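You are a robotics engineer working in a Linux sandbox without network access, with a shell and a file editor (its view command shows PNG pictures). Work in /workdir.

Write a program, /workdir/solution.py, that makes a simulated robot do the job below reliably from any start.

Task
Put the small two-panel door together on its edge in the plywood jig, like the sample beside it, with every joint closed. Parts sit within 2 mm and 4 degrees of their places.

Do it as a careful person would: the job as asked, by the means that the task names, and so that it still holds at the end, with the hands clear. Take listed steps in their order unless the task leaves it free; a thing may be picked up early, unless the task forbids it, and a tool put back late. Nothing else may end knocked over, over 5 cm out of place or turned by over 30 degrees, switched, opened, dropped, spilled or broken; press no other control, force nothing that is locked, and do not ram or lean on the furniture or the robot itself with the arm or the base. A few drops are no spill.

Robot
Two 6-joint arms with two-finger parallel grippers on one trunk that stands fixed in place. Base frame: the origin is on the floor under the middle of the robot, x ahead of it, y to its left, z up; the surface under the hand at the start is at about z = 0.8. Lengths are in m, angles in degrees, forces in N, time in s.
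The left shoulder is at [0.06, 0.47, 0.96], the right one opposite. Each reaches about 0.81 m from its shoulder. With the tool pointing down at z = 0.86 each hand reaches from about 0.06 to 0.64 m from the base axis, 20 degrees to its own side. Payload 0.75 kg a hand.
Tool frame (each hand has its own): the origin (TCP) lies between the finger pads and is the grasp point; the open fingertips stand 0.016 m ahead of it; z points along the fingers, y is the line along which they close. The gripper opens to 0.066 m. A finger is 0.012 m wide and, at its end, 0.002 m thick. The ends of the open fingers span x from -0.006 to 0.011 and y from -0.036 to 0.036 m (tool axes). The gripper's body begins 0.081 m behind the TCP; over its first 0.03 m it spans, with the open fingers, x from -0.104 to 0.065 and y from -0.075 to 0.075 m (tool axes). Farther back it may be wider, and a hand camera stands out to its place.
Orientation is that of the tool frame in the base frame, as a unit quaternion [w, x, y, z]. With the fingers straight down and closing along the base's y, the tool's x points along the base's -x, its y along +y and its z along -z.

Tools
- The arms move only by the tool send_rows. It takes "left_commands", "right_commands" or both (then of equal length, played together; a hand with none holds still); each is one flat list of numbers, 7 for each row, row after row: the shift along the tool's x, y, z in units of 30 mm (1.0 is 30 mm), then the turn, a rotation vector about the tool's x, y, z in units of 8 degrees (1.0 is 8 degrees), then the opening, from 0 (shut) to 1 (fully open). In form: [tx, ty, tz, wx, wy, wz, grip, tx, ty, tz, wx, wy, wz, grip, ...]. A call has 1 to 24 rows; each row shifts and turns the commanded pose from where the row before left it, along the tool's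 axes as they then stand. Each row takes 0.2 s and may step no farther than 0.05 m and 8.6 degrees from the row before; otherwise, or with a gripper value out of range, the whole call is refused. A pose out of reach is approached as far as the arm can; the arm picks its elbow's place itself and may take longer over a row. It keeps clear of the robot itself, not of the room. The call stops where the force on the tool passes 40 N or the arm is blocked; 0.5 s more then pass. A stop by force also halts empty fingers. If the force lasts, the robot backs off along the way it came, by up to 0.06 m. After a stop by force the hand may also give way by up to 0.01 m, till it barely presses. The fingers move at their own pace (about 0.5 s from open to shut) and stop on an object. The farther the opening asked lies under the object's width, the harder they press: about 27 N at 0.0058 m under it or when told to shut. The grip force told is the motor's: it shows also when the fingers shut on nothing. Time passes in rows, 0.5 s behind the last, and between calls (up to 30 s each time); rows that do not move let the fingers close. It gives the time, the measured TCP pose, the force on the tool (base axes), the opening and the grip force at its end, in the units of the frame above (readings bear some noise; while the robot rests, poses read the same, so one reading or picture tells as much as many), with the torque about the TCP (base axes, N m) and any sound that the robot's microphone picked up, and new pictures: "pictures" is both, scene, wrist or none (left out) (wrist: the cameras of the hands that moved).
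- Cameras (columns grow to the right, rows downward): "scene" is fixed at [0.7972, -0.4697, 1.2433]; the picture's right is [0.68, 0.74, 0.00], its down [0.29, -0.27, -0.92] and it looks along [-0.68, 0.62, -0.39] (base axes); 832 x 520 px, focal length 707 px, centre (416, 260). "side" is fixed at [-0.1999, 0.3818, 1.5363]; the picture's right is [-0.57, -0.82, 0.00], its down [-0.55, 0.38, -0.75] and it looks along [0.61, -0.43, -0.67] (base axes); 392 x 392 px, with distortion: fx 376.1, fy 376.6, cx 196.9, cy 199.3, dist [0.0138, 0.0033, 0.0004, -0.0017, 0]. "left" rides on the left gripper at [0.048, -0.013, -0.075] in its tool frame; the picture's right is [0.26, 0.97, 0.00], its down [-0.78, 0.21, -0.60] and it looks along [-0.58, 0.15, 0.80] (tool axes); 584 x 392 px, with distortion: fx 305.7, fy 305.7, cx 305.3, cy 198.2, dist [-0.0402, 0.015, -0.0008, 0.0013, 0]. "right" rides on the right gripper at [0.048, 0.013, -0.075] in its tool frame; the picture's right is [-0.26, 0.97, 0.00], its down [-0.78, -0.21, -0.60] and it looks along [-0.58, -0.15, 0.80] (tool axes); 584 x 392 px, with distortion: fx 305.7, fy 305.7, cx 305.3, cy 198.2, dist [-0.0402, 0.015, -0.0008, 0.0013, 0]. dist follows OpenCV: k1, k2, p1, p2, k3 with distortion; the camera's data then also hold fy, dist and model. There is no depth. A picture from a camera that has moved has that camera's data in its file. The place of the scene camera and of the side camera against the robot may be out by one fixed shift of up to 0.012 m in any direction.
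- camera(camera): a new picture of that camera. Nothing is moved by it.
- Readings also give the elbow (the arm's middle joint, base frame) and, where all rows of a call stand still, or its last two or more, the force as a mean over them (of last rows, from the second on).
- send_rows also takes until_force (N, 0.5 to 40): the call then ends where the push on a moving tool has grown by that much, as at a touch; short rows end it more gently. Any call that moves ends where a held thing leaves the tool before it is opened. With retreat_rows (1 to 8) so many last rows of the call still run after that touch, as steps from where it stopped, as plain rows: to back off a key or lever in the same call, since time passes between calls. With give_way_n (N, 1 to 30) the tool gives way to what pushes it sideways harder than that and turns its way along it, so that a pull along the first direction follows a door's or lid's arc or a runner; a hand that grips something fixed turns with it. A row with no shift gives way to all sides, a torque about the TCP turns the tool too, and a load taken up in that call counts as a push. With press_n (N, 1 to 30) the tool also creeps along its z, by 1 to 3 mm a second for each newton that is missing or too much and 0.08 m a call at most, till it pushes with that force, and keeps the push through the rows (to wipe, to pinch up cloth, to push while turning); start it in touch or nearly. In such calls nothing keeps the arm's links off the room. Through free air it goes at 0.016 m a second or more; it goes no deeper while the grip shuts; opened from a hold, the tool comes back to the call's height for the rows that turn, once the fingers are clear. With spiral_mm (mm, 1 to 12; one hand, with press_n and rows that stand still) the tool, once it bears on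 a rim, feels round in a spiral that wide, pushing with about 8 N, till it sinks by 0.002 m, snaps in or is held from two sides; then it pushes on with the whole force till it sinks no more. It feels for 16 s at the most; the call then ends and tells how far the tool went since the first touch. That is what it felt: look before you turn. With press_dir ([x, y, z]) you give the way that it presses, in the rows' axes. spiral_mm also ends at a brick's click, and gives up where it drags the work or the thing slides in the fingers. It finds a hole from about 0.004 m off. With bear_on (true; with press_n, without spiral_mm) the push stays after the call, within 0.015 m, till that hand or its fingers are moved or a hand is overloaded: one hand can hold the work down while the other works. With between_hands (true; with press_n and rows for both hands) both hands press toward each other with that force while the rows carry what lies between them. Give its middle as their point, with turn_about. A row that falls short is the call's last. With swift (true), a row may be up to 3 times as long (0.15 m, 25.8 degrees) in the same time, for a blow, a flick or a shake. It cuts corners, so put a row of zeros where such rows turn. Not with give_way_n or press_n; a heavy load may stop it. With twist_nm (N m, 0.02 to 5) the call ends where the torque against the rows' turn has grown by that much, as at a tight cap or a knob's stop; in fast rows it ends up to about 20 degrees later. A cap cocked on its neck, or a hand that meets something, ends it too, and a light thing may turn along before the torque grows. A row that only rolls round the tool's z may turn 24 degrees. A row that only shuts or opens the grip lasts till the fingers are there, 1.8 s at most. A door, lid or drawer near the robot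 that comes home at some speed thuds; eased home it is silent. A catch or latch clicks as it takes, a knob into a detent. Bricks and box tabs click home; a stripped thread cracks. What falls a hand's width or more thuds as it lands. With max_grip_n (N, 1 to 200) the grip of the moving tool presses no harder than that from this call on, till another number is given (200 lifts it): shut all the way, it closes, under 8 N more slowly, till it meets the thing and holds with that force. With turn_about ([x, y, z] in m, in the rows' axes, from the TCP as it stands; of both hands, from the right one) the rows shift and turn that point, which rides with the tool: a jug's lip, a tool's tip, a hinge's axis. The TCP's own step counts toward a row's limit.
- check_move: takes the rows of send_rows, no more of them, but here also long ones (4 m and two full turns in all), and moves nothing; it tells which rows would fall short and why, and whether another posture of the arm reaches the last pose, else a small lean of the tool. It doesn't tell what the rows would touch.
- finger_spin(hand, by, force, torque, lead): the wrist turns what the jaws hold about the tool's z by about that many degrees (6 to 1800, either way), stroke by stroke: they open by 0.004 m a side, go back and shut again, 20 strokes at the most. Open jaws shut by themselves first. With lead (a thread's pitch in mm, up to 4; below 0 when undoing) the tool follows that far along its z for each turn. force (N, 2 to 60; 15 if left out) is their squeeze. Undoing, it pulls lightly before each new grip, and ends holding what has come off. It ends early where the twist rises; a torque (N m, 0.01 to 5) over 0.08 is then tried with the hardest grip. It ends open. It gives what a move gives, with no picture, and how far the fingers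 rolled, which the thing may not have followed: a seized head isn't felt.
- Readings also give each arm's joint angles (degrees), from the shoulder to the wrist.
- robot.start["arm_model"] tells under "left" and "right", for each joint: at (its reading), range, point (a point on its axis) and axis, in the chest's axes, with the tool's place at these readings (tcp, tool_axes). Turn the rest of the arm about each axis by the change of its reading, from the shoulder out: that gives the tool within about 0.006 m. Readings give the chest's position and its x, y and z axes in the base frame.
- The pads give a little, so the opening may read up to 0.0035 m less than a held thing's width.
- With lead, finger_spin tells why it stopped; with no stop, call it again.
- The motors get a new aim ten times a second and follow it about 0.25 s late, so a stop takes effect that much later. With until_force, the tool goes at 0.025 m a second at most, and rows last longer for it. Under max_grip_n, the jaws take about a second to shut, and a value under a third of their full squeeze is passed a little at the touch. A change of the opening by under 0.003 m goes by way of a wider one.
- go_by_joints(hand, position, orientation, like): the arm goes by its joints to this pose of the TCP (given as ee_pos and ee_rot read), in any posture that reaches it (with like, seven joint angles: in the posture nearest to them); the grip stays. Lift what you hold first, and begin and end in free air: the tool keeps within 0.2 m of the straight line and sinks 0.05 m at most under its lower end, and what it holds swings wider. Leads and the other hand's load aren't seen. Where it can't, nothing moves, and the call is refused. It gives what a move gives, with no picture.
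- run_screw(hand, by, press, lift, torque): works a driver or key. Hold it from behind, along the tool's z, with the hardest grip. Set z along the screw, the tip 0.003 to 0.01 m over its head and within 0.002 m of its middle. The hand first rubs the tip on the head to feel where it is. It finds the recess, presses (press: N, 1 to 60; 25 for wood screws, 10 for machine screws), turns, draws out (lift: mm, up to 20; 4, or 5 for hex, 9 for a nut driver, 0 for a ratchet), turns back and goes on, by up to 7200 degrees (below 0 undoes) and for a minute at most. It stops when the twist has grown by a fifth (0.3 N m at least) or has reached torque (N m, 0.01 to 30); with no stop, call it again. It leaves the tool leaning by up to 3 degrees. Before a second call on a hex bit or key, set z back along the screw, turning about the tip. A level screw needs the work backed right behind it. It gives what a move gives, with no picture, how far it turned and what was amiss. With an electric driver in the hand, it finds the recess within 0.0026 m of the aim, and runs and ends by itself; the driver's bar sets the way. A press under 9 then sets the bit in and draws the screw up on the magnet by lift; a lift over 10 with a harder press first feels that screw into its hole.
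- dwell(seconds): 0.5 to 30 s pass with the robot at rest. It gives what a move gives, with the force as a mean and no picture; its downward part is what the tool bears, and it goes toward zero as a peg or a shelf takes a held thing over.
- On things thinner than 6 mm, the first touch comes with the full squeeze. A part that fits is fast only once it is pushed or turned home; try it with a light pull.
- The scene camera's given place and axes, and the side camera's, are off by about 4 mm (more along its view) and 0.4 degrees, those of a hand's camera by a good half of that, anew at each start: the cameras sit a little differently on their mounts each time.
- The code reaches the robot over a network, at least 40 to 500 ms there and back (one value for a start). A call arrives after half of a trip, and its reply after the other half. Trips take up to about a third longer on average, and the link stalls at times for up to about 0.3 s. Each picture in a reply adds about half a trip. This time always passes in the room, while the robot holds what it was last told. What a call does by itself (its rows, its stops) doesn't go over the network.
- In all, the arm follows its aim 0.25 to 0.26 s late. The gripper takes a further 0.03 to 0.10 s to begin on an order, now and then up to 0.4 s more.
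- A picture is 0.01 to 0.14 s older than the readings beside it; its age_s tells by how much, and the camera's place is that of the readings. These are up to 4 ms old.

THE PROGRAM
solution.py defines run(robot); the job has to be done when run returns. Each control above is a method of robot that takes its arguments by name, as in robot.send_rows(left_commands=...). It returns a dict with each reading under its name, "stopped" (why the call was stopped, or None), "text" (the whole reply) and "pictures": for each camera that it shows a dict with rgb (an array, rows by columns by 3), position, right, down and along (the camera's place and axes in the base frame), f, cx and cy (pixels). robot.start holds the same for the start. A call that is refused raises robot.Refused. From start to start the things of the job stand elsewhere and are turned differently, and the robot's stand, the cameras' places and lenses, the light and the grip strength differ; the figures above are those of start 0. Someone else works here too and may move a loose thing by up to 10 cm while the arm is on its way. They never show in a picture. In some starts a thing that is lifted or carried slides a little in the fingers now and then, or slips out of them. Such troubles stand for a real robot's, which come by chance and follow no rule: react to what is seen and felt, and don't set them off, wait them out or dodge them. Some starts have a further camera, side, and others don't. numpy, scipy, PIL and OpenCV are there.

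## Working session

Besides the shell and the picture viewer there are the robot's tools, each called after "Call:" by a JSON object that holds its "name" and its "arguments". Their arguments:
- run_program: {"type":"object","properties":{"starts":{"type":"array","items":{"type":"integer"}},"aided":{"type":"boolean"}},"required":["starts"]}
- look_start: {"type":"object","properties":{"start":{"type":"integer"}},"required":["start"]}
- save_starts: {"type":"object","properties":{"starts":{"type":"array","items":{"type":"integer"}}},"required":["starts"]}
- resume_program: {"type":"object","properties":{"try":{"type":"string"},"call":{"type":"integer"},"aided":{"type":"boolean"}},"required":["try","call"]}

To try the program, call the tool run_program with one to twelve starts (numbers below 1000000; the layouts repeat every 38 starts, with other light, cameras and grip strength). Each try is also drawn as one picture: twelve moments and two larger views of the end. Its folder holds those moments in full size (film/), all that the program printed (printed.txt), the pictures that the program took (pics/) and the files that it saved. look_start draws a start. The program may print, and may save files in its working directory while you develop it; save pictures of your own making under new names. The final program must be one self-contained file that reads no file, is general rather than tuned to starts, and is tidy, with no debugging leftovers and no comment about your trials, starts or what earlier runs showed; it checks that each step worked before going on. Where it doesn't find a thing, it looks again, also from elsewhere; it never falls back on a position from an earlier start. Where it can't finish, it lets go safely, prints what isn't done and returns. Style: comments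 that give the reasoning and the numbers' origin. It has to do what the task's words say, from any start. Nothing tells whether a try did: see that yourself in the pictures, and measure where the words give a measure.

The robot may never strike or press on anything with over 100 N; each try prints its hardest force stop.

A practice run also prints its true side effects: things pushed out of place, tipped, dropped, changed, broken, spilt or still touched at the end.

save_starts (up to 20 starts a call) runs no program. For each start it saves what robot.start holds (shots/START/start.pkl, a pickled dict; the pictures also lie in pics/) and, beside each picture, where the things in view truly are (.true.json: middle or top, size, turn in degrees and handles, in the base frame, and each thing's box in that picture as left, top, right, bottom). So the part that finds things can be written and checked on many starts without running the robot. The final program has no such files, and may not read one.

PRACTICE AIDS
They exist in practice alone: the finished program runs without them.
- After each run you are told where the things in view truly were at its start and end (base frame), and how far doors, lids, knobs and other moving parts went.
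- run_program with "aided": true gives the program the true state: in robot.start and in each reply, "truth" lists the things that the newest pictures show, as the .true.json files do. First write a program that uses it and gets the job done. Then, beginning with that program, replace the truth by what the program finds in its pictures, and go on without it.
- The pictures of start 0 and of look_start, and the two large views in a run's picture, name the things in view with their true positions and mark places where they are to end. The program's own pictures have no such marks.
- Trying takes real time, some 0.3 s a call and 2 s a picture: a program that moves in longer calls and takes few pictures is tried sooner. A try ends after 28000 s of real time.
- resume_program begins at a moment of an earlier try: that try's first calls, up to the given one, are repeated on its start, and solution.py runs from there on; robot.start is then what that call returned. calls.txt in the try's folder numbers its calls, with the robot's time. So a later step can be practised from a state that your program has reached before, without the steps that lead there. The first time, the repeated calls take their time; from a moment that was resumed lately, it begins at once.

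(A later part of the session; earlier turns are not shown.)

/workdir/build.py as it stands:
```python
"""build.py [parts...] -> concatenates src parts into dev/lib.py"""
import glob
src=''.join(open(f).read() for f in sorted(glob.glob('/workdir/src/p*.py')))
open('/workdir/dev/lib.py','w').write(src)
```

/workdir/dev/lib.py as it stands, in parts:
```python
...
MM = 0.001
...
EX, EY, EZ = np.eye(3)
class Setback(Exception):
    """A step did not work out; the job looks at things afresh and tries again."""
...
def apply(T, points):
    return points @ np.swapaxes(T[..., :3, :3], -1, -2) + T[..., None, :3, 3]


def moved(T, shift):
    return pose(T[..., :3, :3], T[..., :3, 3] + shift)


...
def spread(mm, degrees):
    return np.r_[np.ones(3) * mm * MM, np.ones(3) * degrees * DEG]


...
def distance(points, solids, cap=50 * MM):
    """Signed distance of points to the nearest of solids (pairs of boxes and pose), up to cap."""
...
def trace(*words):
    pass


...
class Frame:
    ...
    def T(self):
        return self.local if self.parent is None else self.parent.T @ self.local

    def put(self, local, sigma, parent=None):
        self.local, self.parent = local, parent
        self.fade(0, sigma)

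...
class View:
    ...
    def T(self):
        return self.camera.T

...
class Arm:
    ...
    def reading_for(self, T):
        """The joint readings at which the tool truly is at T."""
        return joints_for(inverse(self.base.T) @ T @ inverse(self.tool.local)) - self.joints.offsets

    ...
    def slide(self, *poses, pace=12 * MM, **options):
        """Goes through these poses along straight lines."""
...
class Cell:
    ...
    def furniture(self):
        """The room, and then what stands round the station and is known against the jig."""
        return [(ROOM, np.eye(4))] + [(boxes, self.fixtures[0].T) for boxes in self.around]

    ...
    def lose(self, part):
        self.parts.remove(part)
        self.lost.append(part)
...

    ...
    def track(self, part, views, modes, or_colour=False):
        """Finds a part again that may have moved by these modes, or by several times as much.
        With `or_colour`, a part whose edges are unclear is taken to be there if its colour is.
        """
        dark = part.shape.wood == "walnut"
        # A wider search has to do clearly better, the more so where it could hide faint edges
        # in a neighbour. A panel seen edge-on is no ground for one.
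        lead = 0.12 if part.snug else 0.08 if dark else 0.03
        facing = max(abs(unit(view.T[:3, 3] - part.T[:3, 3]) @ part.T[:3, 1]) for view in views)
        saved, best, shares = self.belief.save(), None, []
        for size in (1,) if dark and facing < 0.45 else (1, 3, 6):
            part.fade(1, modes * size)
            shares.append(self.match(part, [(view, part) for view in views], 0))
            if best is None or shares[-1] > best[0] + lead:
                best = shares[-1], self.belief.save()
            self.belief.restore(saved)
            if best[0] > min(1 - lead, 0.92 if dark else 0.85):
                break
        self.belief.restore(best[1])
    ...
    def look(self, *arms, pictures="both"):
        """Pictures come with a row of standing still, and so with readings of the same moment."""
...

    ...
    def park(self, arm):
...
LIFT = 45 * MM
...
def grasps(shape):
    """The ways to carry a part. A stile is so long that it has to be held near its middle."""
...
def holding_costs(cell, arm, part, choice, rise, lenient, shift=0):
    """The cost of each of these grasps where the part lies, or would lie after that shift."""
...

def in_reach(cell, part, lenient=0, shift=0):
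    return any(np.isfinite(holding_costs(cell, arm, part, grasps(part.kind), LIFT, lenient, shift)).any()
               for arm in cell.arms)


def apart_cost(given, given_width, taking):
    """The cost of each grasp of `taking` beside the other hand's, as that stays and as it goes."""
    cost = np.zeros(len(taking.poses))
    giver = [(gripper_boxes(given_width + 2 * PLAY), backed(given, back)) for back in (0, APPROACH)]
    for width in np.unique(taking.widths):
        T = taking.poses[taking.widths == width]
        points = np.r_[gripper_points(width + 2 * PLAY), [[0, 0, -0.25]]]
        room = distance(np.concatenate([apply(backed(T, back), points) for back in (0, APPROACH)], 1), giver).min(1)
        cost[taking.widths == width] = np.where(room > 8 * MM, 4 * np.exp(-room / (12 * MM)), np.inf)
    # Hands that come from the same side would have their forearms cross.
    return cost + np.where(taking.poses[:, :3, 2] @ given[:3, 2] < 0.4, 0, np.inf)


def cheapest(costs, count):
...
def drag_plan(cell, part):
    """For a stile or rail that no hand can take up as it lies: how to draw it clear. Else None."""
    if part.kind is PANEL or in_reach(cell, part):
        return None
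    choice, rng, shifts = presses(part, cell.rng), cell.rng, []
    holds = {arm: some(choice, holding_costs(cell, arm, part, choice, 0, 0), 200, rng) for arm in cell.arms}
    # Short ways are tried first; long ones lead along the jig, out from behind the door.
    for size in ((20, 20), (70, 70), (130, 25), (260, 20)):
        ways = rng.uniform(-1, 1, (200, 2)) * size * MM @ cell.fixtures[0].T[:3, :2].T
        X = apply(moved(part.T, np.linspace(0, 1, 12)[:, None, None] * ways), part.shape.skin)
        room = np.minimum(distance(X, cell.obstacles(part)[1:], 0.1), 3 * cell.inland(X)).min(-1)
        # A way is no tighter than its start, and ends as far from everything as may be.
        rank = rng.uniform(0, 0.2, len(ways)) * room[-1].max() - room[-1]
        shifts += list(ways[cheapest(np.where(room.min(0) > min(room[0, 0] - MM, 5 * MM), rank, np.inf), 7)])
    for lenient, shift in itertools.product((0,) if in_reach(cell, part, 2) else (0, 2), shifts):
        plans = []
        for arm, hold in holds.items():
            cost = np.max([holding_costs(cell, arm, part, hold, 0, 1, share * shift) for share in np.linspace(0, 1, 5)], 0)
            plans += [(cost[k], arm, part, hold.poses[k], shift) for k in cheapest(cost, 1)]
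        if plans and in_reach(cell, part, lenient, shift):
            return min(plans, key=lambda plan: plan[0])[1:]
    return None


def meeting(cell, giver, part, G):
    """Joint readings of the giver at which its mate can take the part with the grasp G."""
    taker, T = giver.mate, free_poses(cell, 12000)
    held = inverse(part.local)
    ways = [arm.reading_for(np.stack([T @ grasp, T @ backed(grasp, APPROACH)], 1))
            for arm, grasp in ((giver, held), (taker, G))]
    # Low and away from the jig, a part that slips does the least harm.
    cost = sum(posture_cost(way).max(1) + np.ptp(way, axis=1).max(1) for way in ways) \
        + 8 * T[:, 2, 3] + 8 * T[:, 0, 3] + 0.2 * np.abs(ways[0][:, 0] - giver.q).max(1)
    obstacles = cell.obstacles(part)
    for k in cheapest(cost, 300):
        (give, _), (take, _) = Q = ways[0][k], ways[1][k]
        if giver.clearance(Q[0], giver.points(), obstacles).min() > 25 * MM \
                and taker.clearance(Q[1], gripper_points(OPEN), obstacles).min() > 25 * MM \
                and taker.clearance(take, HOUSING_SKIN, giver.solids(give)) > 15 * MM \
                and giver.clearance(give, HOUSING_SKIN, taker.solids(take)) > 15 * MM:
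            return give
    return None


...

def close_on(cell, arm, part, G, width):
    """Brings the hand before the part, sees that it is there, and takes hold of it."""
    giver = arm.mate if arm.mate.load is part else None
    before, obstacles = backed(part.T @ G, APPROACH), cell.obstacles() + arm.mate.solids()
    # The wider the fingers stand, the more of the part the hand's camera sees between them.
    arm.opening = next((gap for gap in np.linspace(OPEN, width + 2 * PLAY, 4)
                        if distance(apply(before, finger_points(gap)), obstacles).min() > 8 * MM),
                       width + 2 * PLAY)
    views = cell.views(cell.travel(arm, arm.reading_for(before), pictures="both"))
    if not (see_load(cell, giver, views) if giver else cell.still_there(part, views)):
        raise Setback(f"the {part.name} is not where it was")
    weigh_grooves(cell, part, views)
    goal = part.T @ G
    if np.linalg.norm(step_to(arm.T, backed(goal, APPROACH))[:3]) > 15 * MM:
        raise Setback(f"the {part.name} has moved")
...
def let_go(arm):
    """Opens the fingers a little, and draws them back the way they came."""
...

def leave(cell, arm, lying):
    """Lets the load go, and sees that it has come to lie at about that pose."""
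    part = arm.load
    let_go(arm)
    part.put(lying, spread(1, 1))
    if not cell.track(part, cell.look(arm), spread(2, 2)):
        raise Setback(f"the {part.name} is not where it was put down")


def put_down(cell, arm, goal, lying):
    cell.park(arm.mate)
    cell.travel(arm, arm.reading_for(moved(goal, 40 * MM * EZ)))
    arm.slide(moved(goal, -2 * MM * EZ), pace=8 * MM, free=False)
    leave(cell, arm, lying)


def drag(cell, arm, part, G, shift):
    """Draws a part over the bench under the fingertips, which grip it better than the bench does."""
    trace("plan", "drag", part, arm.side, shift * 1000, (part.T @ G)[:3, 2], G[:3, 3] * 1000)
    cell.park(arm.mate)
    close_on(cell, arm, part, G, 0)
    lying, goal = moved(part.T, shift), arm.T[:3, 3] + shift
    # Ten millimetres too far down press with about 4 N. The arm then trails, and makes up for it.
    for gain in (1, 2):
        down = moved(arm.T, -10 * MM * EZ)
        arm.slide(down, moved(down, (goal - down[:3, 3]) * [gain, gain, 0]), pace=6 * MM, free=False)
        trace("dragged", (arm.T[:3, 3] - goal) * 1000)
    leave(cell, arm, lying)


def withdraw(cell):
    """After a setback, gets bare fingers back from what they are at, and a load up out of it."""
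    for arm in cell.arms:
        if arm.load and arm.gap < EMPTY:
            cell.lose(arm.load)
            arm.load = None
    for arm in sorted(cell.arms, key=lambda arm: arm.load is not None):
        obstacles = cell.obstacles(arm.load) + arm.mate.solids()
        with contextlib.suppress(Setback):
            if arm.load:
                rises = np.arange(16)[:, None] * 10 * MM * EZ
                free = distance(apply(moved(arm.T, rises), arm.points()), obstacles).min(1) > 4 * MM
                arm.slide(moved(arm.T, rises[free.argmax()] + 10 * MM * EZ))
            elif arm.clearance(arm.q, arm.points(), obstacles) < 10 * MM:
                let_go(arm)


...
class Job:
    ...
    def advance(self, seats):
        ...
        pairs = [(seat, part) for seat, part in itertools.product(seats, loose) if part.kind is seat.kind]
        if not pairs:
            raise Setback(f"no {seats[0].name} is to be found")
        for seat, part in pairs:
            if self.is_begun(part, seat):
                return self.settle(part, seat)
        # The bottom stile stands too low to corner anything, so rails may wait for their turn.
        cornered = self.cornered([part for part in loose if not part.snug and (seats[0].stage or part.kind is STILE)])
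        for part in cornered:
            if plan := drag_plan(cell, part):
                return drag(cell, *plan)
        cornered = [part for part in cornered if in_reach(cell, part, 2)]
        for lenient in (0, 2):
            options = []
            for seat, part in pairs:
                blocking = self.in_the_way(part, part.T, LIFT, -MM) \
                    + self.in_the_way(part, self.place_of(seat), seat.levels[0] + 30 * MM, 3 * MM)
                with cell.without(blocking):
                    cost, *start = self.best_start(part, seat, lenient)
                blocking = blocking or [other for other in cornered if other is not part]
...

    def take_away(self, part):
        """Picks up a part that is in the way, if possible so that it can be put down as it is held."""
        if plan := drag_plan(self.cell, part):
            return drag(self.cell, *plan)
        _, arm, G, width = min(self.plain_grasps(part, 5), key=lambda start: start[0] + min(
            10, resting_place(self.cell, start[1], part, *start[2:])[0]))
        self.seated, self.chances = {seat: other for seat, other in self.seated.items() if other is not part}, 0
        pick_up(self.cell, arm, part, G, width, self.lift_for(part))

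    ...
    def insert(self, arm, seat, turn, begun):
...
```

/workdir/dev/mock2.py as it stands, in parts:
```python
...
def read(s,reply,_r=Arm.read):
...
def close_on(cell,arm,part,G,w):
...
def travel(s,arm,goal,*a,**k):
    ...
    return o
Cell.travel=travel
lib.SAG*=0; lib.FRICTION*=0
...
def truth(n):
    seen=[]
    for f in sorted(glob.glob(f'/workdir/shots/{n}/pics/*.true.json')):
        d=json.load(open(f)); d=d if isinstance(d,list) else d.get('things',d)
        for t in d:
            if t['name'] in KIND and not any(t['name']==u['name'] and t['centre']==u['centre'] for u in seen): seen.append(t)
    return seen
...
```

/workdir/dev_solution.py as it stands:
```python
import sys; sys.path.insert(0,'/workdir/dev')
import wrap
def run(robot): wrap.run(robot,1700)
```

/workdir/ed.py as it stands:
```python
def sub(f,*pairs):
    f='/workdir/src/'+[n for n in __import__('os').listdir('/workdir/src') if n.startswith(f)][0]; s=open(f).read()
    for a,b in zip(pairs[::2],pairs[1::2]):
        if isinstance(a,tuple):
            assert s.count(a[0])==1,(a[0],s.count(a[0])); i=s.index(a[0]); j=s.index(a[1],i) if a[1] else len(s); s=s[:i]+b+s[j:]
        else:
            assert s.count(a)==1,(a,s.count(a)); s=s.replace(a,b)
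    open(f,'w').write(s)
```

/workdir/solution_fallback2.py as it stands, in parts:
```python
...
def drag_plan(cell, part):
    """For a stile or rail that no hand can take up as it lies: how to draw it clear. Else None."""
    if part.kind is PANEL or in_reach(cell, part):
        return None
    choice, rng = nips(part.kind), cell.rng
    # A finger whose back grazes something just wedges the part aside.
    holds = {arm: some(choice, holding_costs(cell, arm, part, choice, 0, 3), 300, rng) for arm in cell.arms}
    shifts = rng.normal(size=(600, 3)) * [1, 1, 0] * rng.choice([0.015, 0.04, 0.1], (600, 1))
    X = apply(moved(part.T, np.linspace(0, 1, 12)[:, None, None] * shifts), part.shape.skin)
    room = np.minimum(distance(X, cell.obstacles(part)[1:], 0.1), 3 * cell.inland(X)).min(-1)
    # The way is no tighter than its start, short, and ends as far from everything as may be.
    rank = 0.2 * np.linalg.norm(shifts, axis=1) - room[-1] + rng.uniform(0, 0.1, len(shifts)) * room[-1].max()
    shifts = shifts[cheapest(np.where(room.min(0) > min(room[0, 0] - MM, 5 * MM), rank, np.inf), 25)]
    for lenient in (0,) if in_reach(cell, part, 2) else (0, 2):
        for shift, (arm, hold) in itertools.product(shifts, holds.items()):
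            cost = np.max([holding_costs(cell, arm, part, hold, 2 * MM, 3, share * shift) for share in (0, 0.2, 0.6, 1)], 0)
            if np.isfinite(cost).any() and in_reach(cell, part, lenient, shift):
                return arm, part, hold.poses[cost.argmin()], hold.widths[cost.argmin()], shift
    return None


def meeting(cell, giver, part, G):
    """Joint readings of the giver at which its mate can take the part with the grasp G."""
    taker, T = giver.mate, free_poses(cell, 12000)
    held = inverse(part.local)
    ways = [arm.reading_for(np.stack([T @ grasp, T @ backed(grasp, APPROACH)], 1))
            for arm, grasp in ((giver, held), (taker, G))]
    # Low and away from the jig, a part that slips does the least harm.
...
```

```bash
cd /workdir && cat > /tmp/e1.py <<'EOF'
import sys; sys.path.insert(0,'/workdir')
from ed import sub
sub('p8',
('def in_reach(cell, part, lenient=0, shift=0):','def apart_cost'),
'''def taking_cost(cell, part, lenient=0, shift=0):
    return min(holding_costs(cell, arm, part, grasps(part.kind), LIFT, lenient, shift).min() for arm in cell.arms)


def in_reach(cell, part, lenient=0):
    return np.isfinite(taking_cost(cell, part, lenient))


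''',
('    # Short ways are tried first;','    for size in'),
'''    # Short ways lead away from a wall; long ones along the jig, out from behind the door.
''',
('    for lenient, shift in itertools.product(','def meeting'),
'''    for lenient in (0,) if in_reach(cell, part, 2) else (0, 2):
        plans = []
        for shift, (arm, hold) in itertools.product(shifts, holds.items()):
            cost = np.max([holding_costs(cell, arm, part, hold, 0, 1, share * shift) for share in np.linspace(0, 1, 5)], 0)
            plans += [(cost[k] + np.linalg.norm(shift) / (50 * MM), arm, hold.poses[k], shift) for k in cheapest(cost, 1)]
        # The part slips under the fingertips, and may come a sixth short.
        plans = [(cost + taking_cost(cell, part, lenient, 0.85 * shift), arm, G, shift) for cost, arm, G, shift in plans]
        cost, *plan = min(plans, key=lambda plan: plan[0], default=[np.inf])
        if np.isfinite(cost):
            return plan
    return None


''')
sub('p9',
'''    close_on(cell, arm, part, G, width)
    views = cell.views(arm.slide(moved(arm.T, rise * EZ), pictures="both"))
''','''    close_on(cell, arm, part, G, width)
    # The slat lies on sticks. A part whose end reaches in under it is drawn out before it is lifted.
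    under = 6 * MM - distance(apply(part.T, part.shape.skin), cell.furniture[1:2]).min()
    if under > 2 * MM:
        arm.slide(moved(arm.T, under * cell.fixtures[0].T[:3, 1]), pace=6 * MM, free=False)
    views = cell.views(arm.slide(moved(arm.T, rise * EZ), pictures="both"))
''',
('def leave(cell, arm, lying):','def withdraw'),
'''def put_down(cell, arm, goal, lying):
    part = arm.load
    cell.park(arm.mate)
    cell.travel(arm, arm.reading_for(moved(goal, 40 * MM * EZ)))
    arm.slide(moved(goal, -2 * MM * EZ), pace=8 * MM, free=False)
    let_go(arm)
    part.put(lying, spread(1, 1))
    if not cell.track(part, cell.look(arm), spread(2, 2)):
        raise Setback(f"the {part.name} is not where it was put down")


def drag(cell, part, arm, G, shift):
    """Draws a part over the bench under the fingertips, which grip it better than the bench does.

    It may lag, swing round or tip over on the way, so it has to be found anew afterwards.
    """
    trace("plan", "drag", part, arm.side, shift * 1000, (part.T @ G)[:3, 2], G[:3, 3] * 1000)
    cell.park(arm.mate)
    close_on(cell, arm, part, G, 0)
    goal = arm.T[:3, 3] + shift
    # Eleven millimetres too far down press with about 5 N. The arm then trails, and makes up for it.
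    for gain in (1, 2):
        down = moved(arm.T, -11 * MM * EZ)
        arm.slide(down, moved(down, (goal - down[:3, 3]) * [gain, gain, 0]), pace=6 * MM, free=False)
        trace("dragged", (arm.T[:3, 3] - goal) * 1000)
    let_go(arm)
    cell.park(arm)
    cell.lose(part)


''')
sub('pa',
'''        for part in cornered:
            if plan := drag_plan(cell, part):
                return drag(cell, *plan)
''','''        if any(map(self.draw_clear, cornered)):
            return None
''',
'''        if plan := drag_plan(cell, part):
            return drag(cell, *plan)
        others =''','''        if self.draw_clear(part):
            return None
        others =''',
'''    def take_away(self, part):
        """Picks up a part that is in the way, if possible so that it can be put down as it is held."""
        if plan := drag_plan(self.cell, part):
            return drag(self.cell, *plan)
''','''    def draw_clear(self, part):
        """Drags the part to where a hand can take it up, if it needs that; says whether it did."""
        plan = drag_plan(self.cell, part)
        if plan:
            drag(self.cell, part, *plan)
            self.unsure = True
        return bool(plan)

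    def take_away(self, part):
        """Picks up a part that is in the way, if possible so that it can be put down as it is held."""
        if self.draw_clear(part):
            return
''')
EOF
python /tmp/e1.py && python build.py && cd dev && sed -i 's/^Cell.travel=travel$/Cell.travel=travel\nCell.lose=lambda s,p:None/' mock2.py && (time timeout 500 python corner.py press 0 24)
```

```text
0 rail jig [0.5  0.02] built 5 at [-101.  -73.    9.] dir 9  | press right [-125.    5.] (7s)
1 stile jig [0.45 0.02] built 6 at [-32. -71.  17.] dir 8  | press right [-110.    4.] (6s)
2 rail jig [ 0.5  -0.03] built 5 at [-55. -61.  17.] dir 11 in reach
3 stile jig [ 0.5  -0.08] built 6 at [-121.  -68.   17.] dir -4 in reach
4 rail jig [0.5  0.07] built 4 at [-62. -88.  17.] dir -0  | press left [ 9. 24.] (7s)
5 stile jig [0.5  0.07] built 6 at [-63. -77.  17.] dir -5 in reach
6 rail jig [0.45 0.02] built 5 at [101. -77.  17.] dir -6  | press left [-30.   7.] (6s)
7 stile jig [0.5  0.02] built 6 at [ 4. 69. 17.] dir 2  | press left [ 0. 45.] (16s)
8 rail jig [ 0.5  -0.03] built 4 at [-96. -74.  17.] dir -8 in reach
9 stile jig [0.45 0.07] built 6 at [-63. -67.  17.] dir 9 in reach
10 rail jig [0.5  0.07] built 5 at [-39. -68.   9.] dir -14  | press NONE (1s)
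11 stile jig [ 0.4  -0.08] built 6 at [-72.  73.   9.] dir -8 in reach
12 rail jig [ 0.45 -0.03] built 5 at [-73. -71.   9.] dir -11 len2  | press right [-67.   1.] (8s)
13 stile jig [0.5  0.07] built 6 at [-75. -49.  17.] dir -5  | press right [  4. -22.] (4s)
14 rail jig [0.4  0.07] built 4 at [-51. -54.  17.] dir 5 in reach
15 stile jig [0.5  0.02] built 6 at [-49. -85.  17.] dir 1  | press right [-88.  16.] (3s)
16 rail jig [0.45 0.02] built 5 at [ 99. -73.   9.] dir 3  | press left [-12.   7.] (2s)
17 stile jig [0.5  0.07] built 6 at [-49. -48.  17.] dir 0  | press right [-82. -18.] (3s)
18 rail jig [ 0.5  -0.03] built 5 at [ 70. -57.   9.] dir -1  | press NONE (4s)
19 stile jig [ 0.45 -0.03] built 6 at [ 26. -87.  17.] dir -2  | press right [-191.   17.] (4s)
20 rail jig [ 0.5  -0.03] built 4 at [ 30. -73.  17.] dir 5  | press right [-30.   7.] (7s)
21 stile jig [0.4  0.07] built 6 at [ -9. -67.   9.] dir 0  | press NONE (15s)
22 rail jig [ 0.5  -0.03] built 5 at [-70. -57.  17.] dir -14 in reach
23 stile jig [0.4  0.02] built 6 at [ 0. 94. 17.] dir 10 in reach
real	1m38.840s
user	1m35.998s
sys	0m0.854s
```

```bash
cd /workdir/dev && (timeout 560 python mock2.py 4 23 15 28 2 7 -d0.15 > /tmp/m1.txt 2>&1 & timeout 560 python mock2.py 33 31 9 11 20 36 -d0.15 -m0.1 > /tmp/m2.txt 2>&1; wait); cat /tmp/m1.txt /tmp/m2.txt | cut -c1-170 | tail -60
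```

```text
   plan left rail rail34 inf None [] []
   plan left rail rail34 inf None [] []
   SETBACK no hand gets at the rail
   plan left rail rail34 inf None [] []
   plan left rail rail34 inf None [] []
   SETBACK no hand gets at the rail
   plan left rail rail34 inf None [] []
   plan left rail rail34 inf None [] []
   SETBACK no hand gets at the rail
   plan left rail rail34 inf None [] []
   plan left rail rail34 inf None [] []
   SETBACK no hand gets at the rail
   plan left rail rail34 inf None [] []
   plan left rail rail34 inf None [] []
   SETBACK no hand gets at the rail
start 20 FAILED calls 96 t 280 cpu 118 picks 26 drags 1 drops 4 setbacks 13
   plan bottom stile stile33 0.50 right [] [stile33]
   plan right rail rail34 1.67 right [] []
   plan cross rail rail36 5.38 right [rail35] []
   DROP rail35 [-367.   -6.    9.] [0.88 0.48 0.  ]
   SETBACK dropped
   plan cross rail rail36 1.46 right [] []
   DROP rail36 [52. 59. 17.] [-0.95 -0.31  0.  ]
   SETBACK dropped
   plan left rail rail35 1.57 right [] []
   plan cross rail rail36 5.85 right [] []
   DROP rail36 [ 1. 74. 17.] [-1.    0.05  0.  ]
   SETBACK moved
   plan cross rail rail36 3.68 left [] [rail36]
   DROP rail36 [ 2. 57.  9.] [1.   0.08 0.  ]
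   SETBACK dropped
   plan drag rail36 right [-19.85  -1.66   0.  ] [ 0.23  0.05 -0.97] [ 4.09 26.69 -0.34]
   plan cross rail rail36 inf None [] []
   plan cross rail rail36 inf None [] []
   SETBACK no hand gets at the rail
   plan cross rail rail36 inf None [] []
   plan cross rail rail36 inf None [] []
   SETBACK no hand gets at the rail
   plan cross rail rail36 inf None [] []
   plan cross rail rail36 inf None [] []
   SETBACK no hand gets at the rail
   plan cross rail rail36 inf None [] []
   plan cross rail rail36 inf None [] []
   SETBACK no hand gets at the rail
   plan cross rail rail36 inf None [] []
   plan cross rail rail36 inf None [] []
   SETBACK no hand gets at the rail
   plan cross rail rail36 inf None [] []
   plan cross rail rail36 inf None [] []
   SETBACK no hand gets at the rail
   plan cross rail rail36 inf None [] []
   plan cross rail rail36 inf None [] []
   SETBACK no hand gets at the rail
   plan cross rail rail36 inf None [] []
   plan cross rail rail36 inf None [] []
   SETBACK no hand gets at the rail
   plan cross rail rail36 inf None [] []
   plan cross rail rail36 inf None [] []
   SETBACK no hand gets at the rail
start 36 OK calls 169 t 469 cpu 28 picks 9 drags 0 drops 1 setbacks 1
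```

```bash
cd /workdir/dev && grep -h "^start" /tmp/m1.txt /tmp/m2.txt; cat /tmp/m1.txt /tmp/m2.txt | awk '!(/ inf None/ || /no hand gets/)' | cut -c1-150 | head -90
```

```text
start 4 FAILED calls 61 t 165 cpu 91 picks 30 drags 1 drops 0 setbacks 13
start 23 OK calls 205 t 587 cpu 62 picks 11 drags 1 drops 3 setbacks 3
start 15 OK calls 154 t 429 cpu 24 picks 8 drags 0 drops 1 setbacks 1
start 28 FAILED calls 72 t 202 cpu 85 picks 29 drags 1 drops 1 setbacks 13
start 2 FAILED calls 158 t 453 cpu 64 picks 33 drags 1 drops 1 setbacks 13
start 7 OK calls 145 t 399 cpu 20 picks 7 drags 0 drops 0 setbacks 0
start 33 OK calls 157 t 448 cpu 38 picks 8 drags 1 drops 0 setbacks 0
start 31 FAILED calls 81 t 229 cpu 77 picks 29 drags 1 drops 1 setbacks 13
start 9 OK calls 156 t 441 cpu 18 picks 9 drags 0 drops 1 setbacks 1
start 11 FAILED calls 63 t 171 cpu 62 picks 29 drags 1 drops 1 setbacks 13
start 20 FAILED calls 96 t 280 cpu 118 picks 26 drags 1 drops 4 setbacks 13
start 36 OK calls 169 t 469 cpu 28 picks 9 drags 0 drops 1 setbacks 1
start 4 FAILED calls 61 t 165 cpu 91 picks 30 drags 1 drops 0 setbacks 13
   plan bottom stile stile33 0.56 right [] [stile33]
   plan drag rail35 right [42.    1.21  0.  ] [ 0.02 -0.04 -1.  ] [-4.44 26.87 -1.11]
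   plan right rail rail34 1.13 right [] []
   plan cross rail rail36 2.92 right [] []
start 23 OK calls 205 t 587 cpu 62 picks 11 drags 1 drops 3 setbacks 3
start 15 OK calls 154 t 429 cpu 24 picks 8 drags 0 drops 1 setbacks 1
start 28 FAILED calls 72 t 202 cpu 85 picks 29 drags 1 drops 1 setbacks 13
   plan bottom stile stile33 4.44 left [] [stile33]
   plan drag rail34 right [-18.11   9.34   0.  ] [ 0.23  0.14 -0.96] [-8.94 25.95 -0.79]
   plan right rail rail35 1.20 right [] []
   DROP rail35 [-127.   67.    9.] [0.98 0.19 0.  ]
   SETBACK dropped
   plan cross rail rail36 1.29 right [] []
   plan right rail rail35 1.67 right [] []
start 2 FAILED calls 158 t 453 cpu 64 picks 33 drags 1 drops 1 setbacks 13
   plan bottom stile stile33 4.50 right [rail35] [stile33]
   plan bottom stile stile33 0.57 right [] [stile33]
   DROP stile33 [ 13. -64.   9.] [ 1.   -0.09  0.  ]
   SETBACK dropped
   plan drag stile33 right [ 5.4 13.2  0. ] [-0.01 -0.01 -1.  ] [-6.71 27.02  0.39]
   plan bottom stile stile39 4.84 left [] []
   plan cross rail rail36 1.44 right [] []
   plan left rail rail35 1.55 right [] []
   plan right rail rail34 1.55 right [] []
   plan right panel panel37 0.77 right [] []
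   plan right panel panel38 1.18 right [] []
start 7 OK calls 145 t 399 cpu 20 picks 7 drags 0 drops 0 setbacks 0
start 33 OK calls 157 t 448 cpu 38 picks 8 drags 1 drops 0 setbacks 0
start 31 FAILED calls 81 t 229 cpu 77 picks 29 drags 1 drops 1 setbacks 13
   plan bottom stile stile33 0.66 left [] [stile33]
   DROP stile33 [19. 71. 17.] [-0.99  0.14  0.  ]
   SETBACK dropped
   plan bottom stile stile33 4.89 right [] [stile33]
   plan drag rail34 left [11.35  0.3   0.  ] [ 0.15 -0.04 -0.99] [ 5.97 26.45  1.48]
   plan cross rail rail36 1.03 right [] []
   plan right rail rail35 1.31 right [] []
start 9 OK calls 156 t 441 cpu 18 picks 9 drags 0 drops 1 setbacks 1
start 11 FAILED calls 63 t 171 cpu 62 picks 29 drags 1 drops 1 setbacks 13
   plan bottom stile stile33 0.77 left [] [stile33]
   plan drag rail34 left [ 2.66 39.55  0.  ] [ 0.34 -0.18 -0.92] [-11.49  24.9  -10.13]
   plan cross rail rail36 0.88 left [] []
   DROP rail36 [-152.  131.    9.] [-0.36 -0.93  0.  ]
   SETBACK moved
   plan cross rail rail36 1.54 left [] []
   plan right rail rail35 1.97 right [] []
start 20 FAILED calls 96 t 280 cpu 118 picks 26 drags 1 drops 4 setbacks 13
   plan bottom stile stile33 0.50 right [] [stile33]
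   plan right rail rail34 1.67 right [] []
   plan cross rail rail36 5.38 right [rail35] []
   DROP rail35 [-367.   -6.    9.] [0.88 0.48 0.  ]
   SETBACK dropped
   plan cross rail rail36 1.46 right [] []
   DROP rail36 [52. 59. 17.] [-0.95 -0.31  0.  ]
   SETBACK dropped
   plan left rail rail35 1.57 right [] []
   plan cross rail rail36 5.85 right [] []
   DROP rail36 [ 1. 74. 17.] [-1.    0.05  0.  ]
   SETBACK moved
   plan cross rail rail36 3.68 left [] [rail36]
   DROP rail36 [ 2. 57.  9.] [1.   0.08 0.  ]
   SETBACK dropped
   plan drag rail36 right [-19.85  -1.66   0.  ] [ 0.23  0.05 -0.97] [ 4.09 26.69 -0.34]
start 36 OK calls 169 t 469 cpu 28 picks 9 drags 0 drops 1 setbacks 1
```

```bash
cd /workdir/dev && python - <<'EOF'
s=open('mock2.py').read()
s=s.replace("Cell.lose=lambda s,p:None\n","""Cell.lose=lambda s,p:None
def drag(cell,part,arm,G,shift,_d=lib.drag):
    T=part.T; _d(cell,part,arm,G,shift); part.put(moved(T,RN.uniform(.8,1)*shift),spread(0,0))
lib.drag=drag
""")
open('mock2.py','w').write(s)
EOF
(timeout 560 python mock2.py 4 23 15 28 2 7 -d0.15 > /tmp/m1.txt 2>&1 & timeout 560 python mock2.py 33 31 9 11 20 36 -d0.15 -m0.1 > /tmp/m2.txt 2>&1; wait); cat /tmp/m1.txt /tmp/m2.txt | awk '!(/ inf None/ || /no hand gets/)' | cut -c1-150 | head -90
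```

```text
start 4 OK calls 140 t 385 cpu 29 picks 8 drags 1 drops 0 setbacks 0
start 23 OK calls 206 t 587 cpu 52 picks 10 drags 1 drops 2 setbacks 2
start 15 OK calls 154 t 429 cpu 34 picks 8 drags 0 drops 1 setbacks 1
start 28 OK calls 153 t 427 cpu 34 picks 8 drags 1 drops 0 setbacks 0
start 2 OK calls 215 t 604 cpu 45 picks 12 drags 2 drops 1 setbacks 1
start 7 OK calls 145 t 399 cpu 16 picks 7 drags 0 drops 0 setbacks 0
start 33 OK calls 173 t 488 cpu 45 picks 9 drags 1 drops 1 setbacks 1
start 31 OK calls 174 t 504 cpu 42 picks 9 drags 1 drops 1 setbacks 1
start 9 OK calls 156 t 441 cpu 26 picks 9 drags 0 drops 1 setbacks 1
start 11 OK calls 214 t 618 cpu 58 picks 13 drags 1 drops 4 setbacks 4
start 20 OK calls 176 t 505 cpu 60 picks 12 drags 1 drops 4 setbacks 4
start 36 OK calls 169 t 469 cpu 24 picks 9 drags 0 drops 1 setbacks 1
```

```bash
cd /workdir && cp dev_solution.py solution.py
```

```text
(no output)
```

Call:
{"name": "run_program", "arguments": {"starts": [232,251,261,256,259,243,239,230,248,228,229,231]}}

```text
start 232: the program ran to its end; ended at 539 s after 182 calls; force stops 0; side effects: none; picture: runs/028_start232/film.png
truly, at the start (base frame, m): door stile middle [0.316, -0.062, 0.817], turned 86.0 degrees; end rail middle [0.501, -0.333, 0.835], turned 90.0 degrees; end rail middle [0.358, -0.256, 0.809], turned -83.0 degrees; cross rail middle [0.251, -0.332, 0.809], turned 0.0 degrees; raised panel middle [0.282, 0.17, 0.861], turned -90.0 degrees; raised panel middle [0.338, 0.17, 0.861], turned -90.0 degrees; door stile middle [0.248, -0.091, 0.817], turned -83.0 degrees; sample door middle [0.445, 0.22, 0.897], turned -90.0 degrees
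truly, at the end (base frame, m): door stile middle [0.4, -0.079, 0.829], turned 90.0 degrees; end rail middle [0.401, -0.192, 0.897], turned 90.0 degrees; end rail middle [0.4, 0.033, 0.897], turned -90.0 degrees; cross rail middle [0.4, -0.079, 0.897], turned 90.0 degrees; raised panel middle [0.401, -0.023, 0.896], turned -90.0 degrees; raised panel middle [0.401, -0.135, 0.896], turned -90.0 degrees; door stile middle [0.401, -0.079, 0.964], turned 90.0 degrees; sample door middle [0.445, 0.22, 0.897], turned -90.0 degrees; dyed maple slat middle [0.559, -0.595, 0.828], turned -90.0 degrees
The door is together.

start 251: the program ran to its end; ended at 768 s after 245 calls; force stops 0; side effects: none; picture: runs/028_start251/film.png
truly, at the start (base frame, m): door stile middle [0.402, 0.06, 0.817], turned -90.0 degrees; end rail middle [0.518, -0.2, 0.809], turned 26.0 degrees; end rail middle [0.391, -0.338, 0.809], turned 38.0 degrees; cross rail middle [0.407, -0.292, 0.817], turned 52.0 degrees; raised panel middle [0.332, 0.27, 0.861], turned -90.0 degrees; raised panel middle [0.388, 0.27, 0.861], turned -90.0 degrees; door stile middle [0.326, 0.024, 0.817], turned -94.0 degrees; sample door middle [0.495, 0.32, 0.897], turned -90.0 degrees; paper-wrapped board middle [0.752, 0.112, 0.815], turned -90.0 degrees
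truly, at the end (base frame, m): door stile middle [0.45, 0.02, 0.829], turned 90.0 degrees; end rail middle [0.451, 0.133, 0.897], turned -90.0 degrees; end rail middle [0.451, -0.092, 0.897], turned 90.0 degrees; cross rail middle [0.451, 0.02, 0.897], turned -90.0 degrees; raised panel middle [0.451, 0.076, 0.896], turned 90.0 degrees; raised panel middle [0.451, -0.036, 0.896], turned 90.0 degrees; door stile middle [0.451, 0.02, 0.964], turned -90.0 degrees; sample door middle [0.495, 0.32, 0.897], turned -90.0 degrees; new maple spindle middle [0.42, -0.805, 0.851], turned -90.0 degrees
The door is together.

start 261: the program ran to its end; ended at 520 s after 177 calls; force stops 0; side effects: none; picture: runs/028_start261/film.png
truly, at the start (base frame, m): door stile middle [0.349, 0.005, 0.817], turned -92.0 degrees; end rail middle [0.457, -0.336, 0.809], turned 117.0 degrees; end rail middle [0.467, -0.218, 0.809], turned 179.0 degrees; cross rail middle [0.276, -0.196, 0.817], turned -85.0 degrees; raised panel middle [0.282, 0.22, 0.861], turned -90.0 degrees; raised panel middle [0.338, 0.22, 0.861], turned -90.0 degrees; door stile middle [0.275, -0.036, 0.817], turned -84.0 degrees; sample door middle [0.445, 0.27, 0.897], turned -90.0 degrees
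truly, at the end (base frame, m): door stile middle [0.4, -0.03, 0.829], turned -90.0 degrees; end rail middle [0.4, -0.143, 0.897], turned 90.0 degrees; end rail middle [0.4, 0.083, 0.897], turned -90.0 degrees; cross rail middle [0.401, -0.03, 0.897], turned 90.0 degrees; raised panel middle [0.401, 0.026, 0.896], turned -90.0 degrees; raised panel middle [0.401, -0.086, 0.896], turned 90.0 degrees; door stile middle [0.401, -0.03, 0.964], turned -90.0 degrees; sample door middle [0.445, 0.27, 0.897], turned -90.0 degrees; dyed maple slat middle [0.559, -0.545, 0.828], turned -90.0 degrees
The door is together.

start 256: the program ran to its end; ended at 767 s after 247 calls; force stops 0; side effects: none; picture: runs/028_start256/film.png
truly, at the start (base frame, m): door stile middle [0.399, 0.039, 0.817], turned 93.0 degrees; end rail middle [0.532, -0.051, 0.809], turned 1.0 degrees; end rail middle [0.412, -0.256, 0.809], turned 78.0 degrees; cross rail middle [0.287, -0.282, 0.809], turned 95.0 degrees; raised panel middle [0.332, 0.32, 0.861], turned -90.0 degrees; raised panel middle [0.388, 0.32, 0.861], turned -90.0 degrees; door stile middle [0.338, 0.007, 0.817], turned -95.0 degrees; sample door middle [0.495, 0.37, 0.897], turned -90.0 degrees
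truly, at the end (base frame, m): door stile middle [0.45, 0.069, 0.829], turned 90.0 degrees; end rail middle [0.451, 0.182, 0.897], turned -90.0 degrees; end rail middle [0.451, -0.043, 0.897], turned 90.0 degrees; cross rail middle [0.451, 0.069, 0.897], turned 90.0 degrees; raised panel middle [0.451, 0.126, 0.896], turned 90.0 degrees; raised panel middle [0.451, 0.013, 0.896], turned -90.0 degrees; door stile middle [0.451, 0.069, 0.964], turned -90.0 degrees; sample door middle [0.495, 0.37, 0.897], turned -90.0 degrees; new maple spindle middle [0.42, -0.755, 0.851], turned -90.0 degrees
Setback: the rail is not where it was.
Setback: the right arm was stopped (stopped in row 13 (right hand): the held thing left the tool; the commanded pose is now the measured one).
The door is together.

start 259: the program ran to its end; ended at 656 s after 220 calls; force stops 0; side effects: none; picture: runs/028_start259/film.png
truly, at the start (base frame, m): door stile middle [0.383, 0.014, 0.817], turned -77.0 degrees; end rail middle [0.508, 0.07, 0.809], turned -176.0 degrees; end rail middle [0.392, -0.303, 0.809], turned 79.0 degrees; cross rail middle [0.466, -0.273, 0.816], turned -168.0 degrees; raised panel middle [0.332, 0.32, 0.861], turned -90.0 degrees; raised panel middle [0.388, 0.32, 0.861], turned -90.0 degrees; door stile middle [0.31, 0.0, 0.817], turned -92.0 degrees; sample door middle [0.495, 0.37, 0.897], turned -90.0 degrees
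truly, at the end (base frame, m): door stile middle [0.45, 0.07, 0.829], turned -90.0 degrees; end rail middle [0.451, 0.183, 0.897], turned -90.0 degrees; end rail middle [0.45, -0.042, 0.897], turned 90.0 degrees; cross rail middle [0.451, 0.071, 0.897], turned 90.0 degrees; raised panel middle [0.45, 0.127, 0.896], turned 90.0 degrees; raised panel middle [0.451, 0.014, 0.896], turned 90.0 degrees; door stile middle [0.451, 0.071, 0.964], turned -90.0 degrees; sample door middle [0.495, 0.37, 0.897], turned -90.0 degrees; new maple spindle middle [0.42, -0.755, 0.851], turned -90.0 degrees
The door is together.

start 243: the program ran to its end; ended at 770 s after 223 calls; force stops 0; side effects: none; picture: runs/028_start243/film.png
truly, at the start (base frame, m): door stile middle [0.343, 0.059, 0.817], turned -84.0 degrees; end rail middle [0.292, -0.294, 0.809], turned 105.0 degrees; end rail middle [0.472, 0.133, 0.815], turned -10.0 degrees; cross rail middle [0.461, 0.023, 0.809], turned -12.0 degrees; raised panel middle [0.282, 0.32, 0.861], turned -90.0 degrees; raised panel middle [0.338, 0.32, 0.861], turned -90.0 degrees; door stile middle [0.263, 0.113, 0.817], turned -78.0 degrees; sample door middle [0.445, 0.37, 0.897], turned -90.0 degrees
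truly, at the end (base frame, m): door stile middle [0.4, 0.07, 0.829], turned -90.0 degrees; end rail middle [0.401, 0.183, 0.897], turned -90.0 degrees; end rail middle [0.401, -0.042, 0.897], turned 90.0 degrees; cross rail middle [0.401, 0.07, 0.897], turned -90.0 degrees; raised panel middle [0.401, 0.126, 0.896], turned 90.0 degrees; raised panel middle [0.401, 0.014, 0.896], turned 90.0 degrees; door stile middle [0.401, 0.07, 0.964], turned 90.0 degrees; sample door middle [0.445, 0.37, 0.897], turned -90.0 degrees; new maple spindle middle [0.37, -0.755, 0.851], turned -90.0 degrees; dyed maple slat middle [0.559, -0.445, 0.828], turned -90.0 degrees; brass finial middle [0.4, -0.862, 0.927], turned -90.0 degrees
Setback: the rail has moved.
Setback: the left arm was stopped (stopped in row 9 (left hand): the held thing left the tool; the commanded pose is now the measured one).
The door is together.

start 239: the program ran to its end; ended at 760 s after 256 calls; force stops 0; side effects: none; picture: runs/028_start239/film.png
truly, at the start (base frame, m): door stile middle [0.432, 0.056, 0.817], turned 86.0 degrees; end rail middle [0.563, 0.051, 0.809], turned -4.0 degrees; end rail middle [0.396, -0.285, 0.809], turned -60.0 degrees; cross rail middle [0.327, -0.114, 0.817], turned 37.0 degrees; raised panel middle [0.382, 0.32, 0.861], turned -90.0 degrees; raised panel middle [0.438, 0.32, 0.861], turned -90.0 degrees; door stile middle [0.347, 0.11, 0.817], turned -98.0 degrees; sample door middle [0.545, 0.37, 0.897], turned -90.0 degrees
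truly, at the end (base frame, m): door stile middle [0.5, 0.07, 0.829], turned 90.0 degrees; end rail middle [0.501, 0.182, 0.897], turned -90.0 degrees; end rail middle [0.5, -0.043, 0.897], turned 90.0 degrees; cross rail middle [0.5, 0.07, 0.897], turned -90.0 degrees; raised panel middle [0.501, 0.126, 0.896], turned 90.0 degrees; raised panel middle [0.5, 0.014, 0.896], turned 90.0 degrees; door stile middle [0.5, 0.069, 0.964], turned 90.0 degrees; sample door middle [0.545, 0.37, 0.897], turned -90.0 degrees; new maple spindle middle [0.47, -0.755, 0.851], turned -90.0 degrees
Setback: the stile is not where it was.
Setback: the stile does not go in.
The door is together.

start 230: the program ran to its end; ended at 579 s after 178 calls; force stops 0; side effects: none; picture: runs/028_start230/film.png
truly, at the start (base frame, m): door stile middle [0.334, -0.155, 0.817], turned -100.0 degrees; end rail middle [0.337, -0.506, 0.809], turned 84.0 degrees; end rail middle [0.434, -0.157, 0.837], turned 94.0 degrees; cross rail middle [0.351, -0.44, 0.809], turned 94.0 degrees; raised panel middle [0.282, 0.12, 0.861], turned -90.0 degrees; raised panel middle [0.338, 0.12, 0.861], turned -90.0 degrees; door stile middle [0.236, -0.174, 0.817], turned -91.0 degrees; sample door middle [0.445, 0.17, 0.897], turned -90.0 degrees; dyed maple slat middle [0.559, -0.645, 0.828], turned -90.0 degrees; small pigeonhole drawer middle [0.74, -0.252, 0.857], turned -1.0 degrees
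truly, at the end (base frame, m): door stile middle [0.4, -0.13, 0.829], turned 90.0 degrees; end rail middle [0.4, -0.242, 0.897], turned 90.0 degrees; end rail middle [0.401, -0.017, 0.897], turned -90.0 degrees; cross rail middle [0.4, -0.13, 0.897], turned 90.0 degrees; raised panel middle [0.4, -0.185, 0.896], turned -90.0 degrees; raised panel middle [0.4, -0.073, 0.896], turned -90.0 degrees; door stile middle [0.4, -0.13, 0.964], turned 90.0 degrees; dyed maple slat middle [0.559, -0.645, 0.828], turned -90.0 degrees
The door is together.

start 248: the program ran to its end; ended at 704 s after 223 calls; force stops 0; side effects: none; picture: runs/028_start248/film.png
truly, at the start (base frame, m): door stile middle [0.324, -0.069, 0.817], turned -94.0 degrees; end rail middle [0.383, -0.38, 0.809], turned 70.0 degrees; end rail middle [0.323, -0.269, 0.826], turned 123.0 degrees; cross rail middle [0.244, -0.25, 0.809], turned -113.0 degrees; raised panel middle [0.282, 0.17, 0.861], turned -90.0 degrees; raised panel middle [0.338, 0.17, 0.861], turned -90.0 degrees; door stile middle [0.248, -0.047, 0.817], turned -100.0 degrees; sample door middle [0.445, 0.22, 0.897], turned -90.0 degrees; dyed maple slat middle [0.56, -0.595, 0.828], turned -89.0 degrees
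truly, at the end (base frame, m): door stile middle [0.4, -0.08, 0.829], turned -90.0 degrees; end rail middle [0.4, -0.192, 0.897], turned 90.0 degrees; end rail middle [0.401, 0.033, 0.897], turned -90.0 degrees; cross rail middle [0.4, -0.079, 0.897], turned -90.0 degrees; raised panel middle [0.4, -0.024, 0.896], turned -90.0 degrees; raised panel middle [0.4, -0.135, 0.896], turned -90.0 degrees; door stile middle [0.401, -0.079, 0.964], turned -90.0 degrees; sample door middle [0.445, 0.22, 0.897], turned -90.0 degrees; dyed maple slat middle [0.56, -0.595, 0.828], turned -89.0 degrees
Setback: the right arm was stopped (stopped in row 9 (right hand): the held thing left the tool; the commanded pose is now the measured one).
Setback: the right arm was stopped (stopped in row 9 (right hand): the held thing left the tool; the commanded pose is now the measured one).
The door is together.

start 228: the program ran to its end; ended at 664 s after 219 calls; force stops 0; side effects: none; picture: runs/028_start228/film.png
truly, at the start (base frame, m): door stile middle [0.381, 0.051, 0.817], turned -97.0 degrees; end rail middle [0.516, 0.12, 0.809], turned -13.0 degrees; end rail middle [0.314, -0.11, 0.809], turned 86.0 degrees; cross rail middle [0.471, -0.096, 0.869], turned -145.0 degrees; raised panel middle [0.332, 0.32, 0.861], turned -90.0 degrees; raised panel middle [0.388, 0.32, 0.861], turned -90.0 degrees; door stile middle [0.298, 0.103, 0.817], turned -88.0 degrees; sample door middle [0.495, 0.37, 0.897], turned -90.0 degrees
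truly, at the end (base frame, m): door stile middle [0.45, 0.069, 0.829], turned -90.0 degrees; end rail middle [0.45, -0.043, 0.897], turned 90.0 degrees; end rail middle [0.451, 0.182, 0.897], turned -90.0 degrees; cross rail middle [0.451, 0.069, 0.897], turned -90.0 degrees; raised panel middle [0.451, 0.125, 0.896], turned 90.0 degrees; raised panel middle [0.451, 0.013, 0.896], turned 90.0 degrees; door stile middle [0.451, 0.069, 0.964], turned 90.0 degrees; sample door middle [0.495, 0.37, 0.897], turned -90.0 degrees; new maple spindle middle [0.42, -0.755, 0.851], turned -90.0 degrees
Setback: the stile is not to be made out in the hand.
Setback: the stile is not to be made out in the hand.
Setback: the stile is not where it was put down.
The door is together.

start 229: the program ran to its end; ended at 581 s after 180 calls; force stops 0; side effects: none; picture: runs/028_start229/film.png
truly, at the start (base frame, m): door stile middle [0.383, -0.073, 0.817], turned -90.0 degrees; end rail middle [0.379, -0.434, 0.809], turned -51.0 degrees; end rail middle [0.471, -0.253, 0.809], turned 106.0 degrees; cross rail middle [0.379, -0.437, 0.827], turned -166.0 degrees; raised panel middle [0.332, 0.17, 0.861], turned -90.0 degrees; raised panel middle [0.388, 0.17, 0.861], turned -90.0 degrees; door stile middle [0.313, -0.05, 0.817], turned -93.0 degrees; sample door middle [0.495, 0.22, 0.897], turned -90.0 degrees
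truly, at the end (base frame, m): door stile middle [0.45, -0.08, 0.829], turned 90.0 degrees; end rail middle [0.45, 0.032, 0.897], turned -90.0 degrees; end rail middle [0.45, -0.193, 0.897], turned 90.0 degrees; cross rail middle [0.45, -0.081, 0.897], turned -90.0 degrees; raised panel middle [0.451, -0.137, 0.896], turned -90.0 degrees; raised panel middle [0.45, -0.025, 0.896], turned -90.0 degrees; door stile middle [0.45, -0.08, 0.964], turned 90.0 degrees; sample door middle [0.495, 0.22, 0.897], turned -90.0 degrees
Setback: the stile is not where it was.
The door is together.

start 231: the program ran to its end; ended at 589 s after 180 calls; force stops 0; side effects: none; picture: runs/028_start231/film.png
truly, at the start (base frame, m): door stile middle [0.321, -0.102, 0.817], turned -93.0 degrees; end rail middle [0.482, -0.307, 0.819], turned -163.0 degrees; end rail middle [0.242, -0.402, 0.809], turned 60.0 degrees; cross rail middle [0.424, -0.387, 0.809], turned 79.0 degrees; raised panel middle [0.282, 0.17, 0.861], turned -90.0 degrees; raised panel middle [0.338, 0.17, 0.861], turned -90.0 degrees; door stile middle [0.27, -0.042, 0.817], turned -95.0 degrees; sample door middle [0.445, 0.22, 0.897], turned -90.0 degrees; dyed maple slat middle [0.56, -0.595, 0.828], turned -89.0 degrees
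truly, at the end (base frame, m): door stile middle [0.4, -0.079, 0.829], turned 90.0 degrees; end rail middle [0.4, 0.033, 0.897], turned -89.0 degrees; end rail middle [0.4, -0.192, 0.897], turned 90.0 degrees; cross rail middle [0.4, -0.08, 0.897], turned 90.0 degrees; raised panel middle [0.4, -0.135, 0.896], turned -90.0 degrees; raised panel middle [0.4, -0.023, 0.896], turned 90.0 degrees; door stile middle [0.4, -0.08, 0.964], turned -90.0 degrees; sample door middle [0.445, 0.22, 0.897], turned -90.0 degrees; dyed maple slat middle [0.56, -0.595, 0.828], turned -89.0 degrees
Setback: the stile is not where it was.
The door is together.
```

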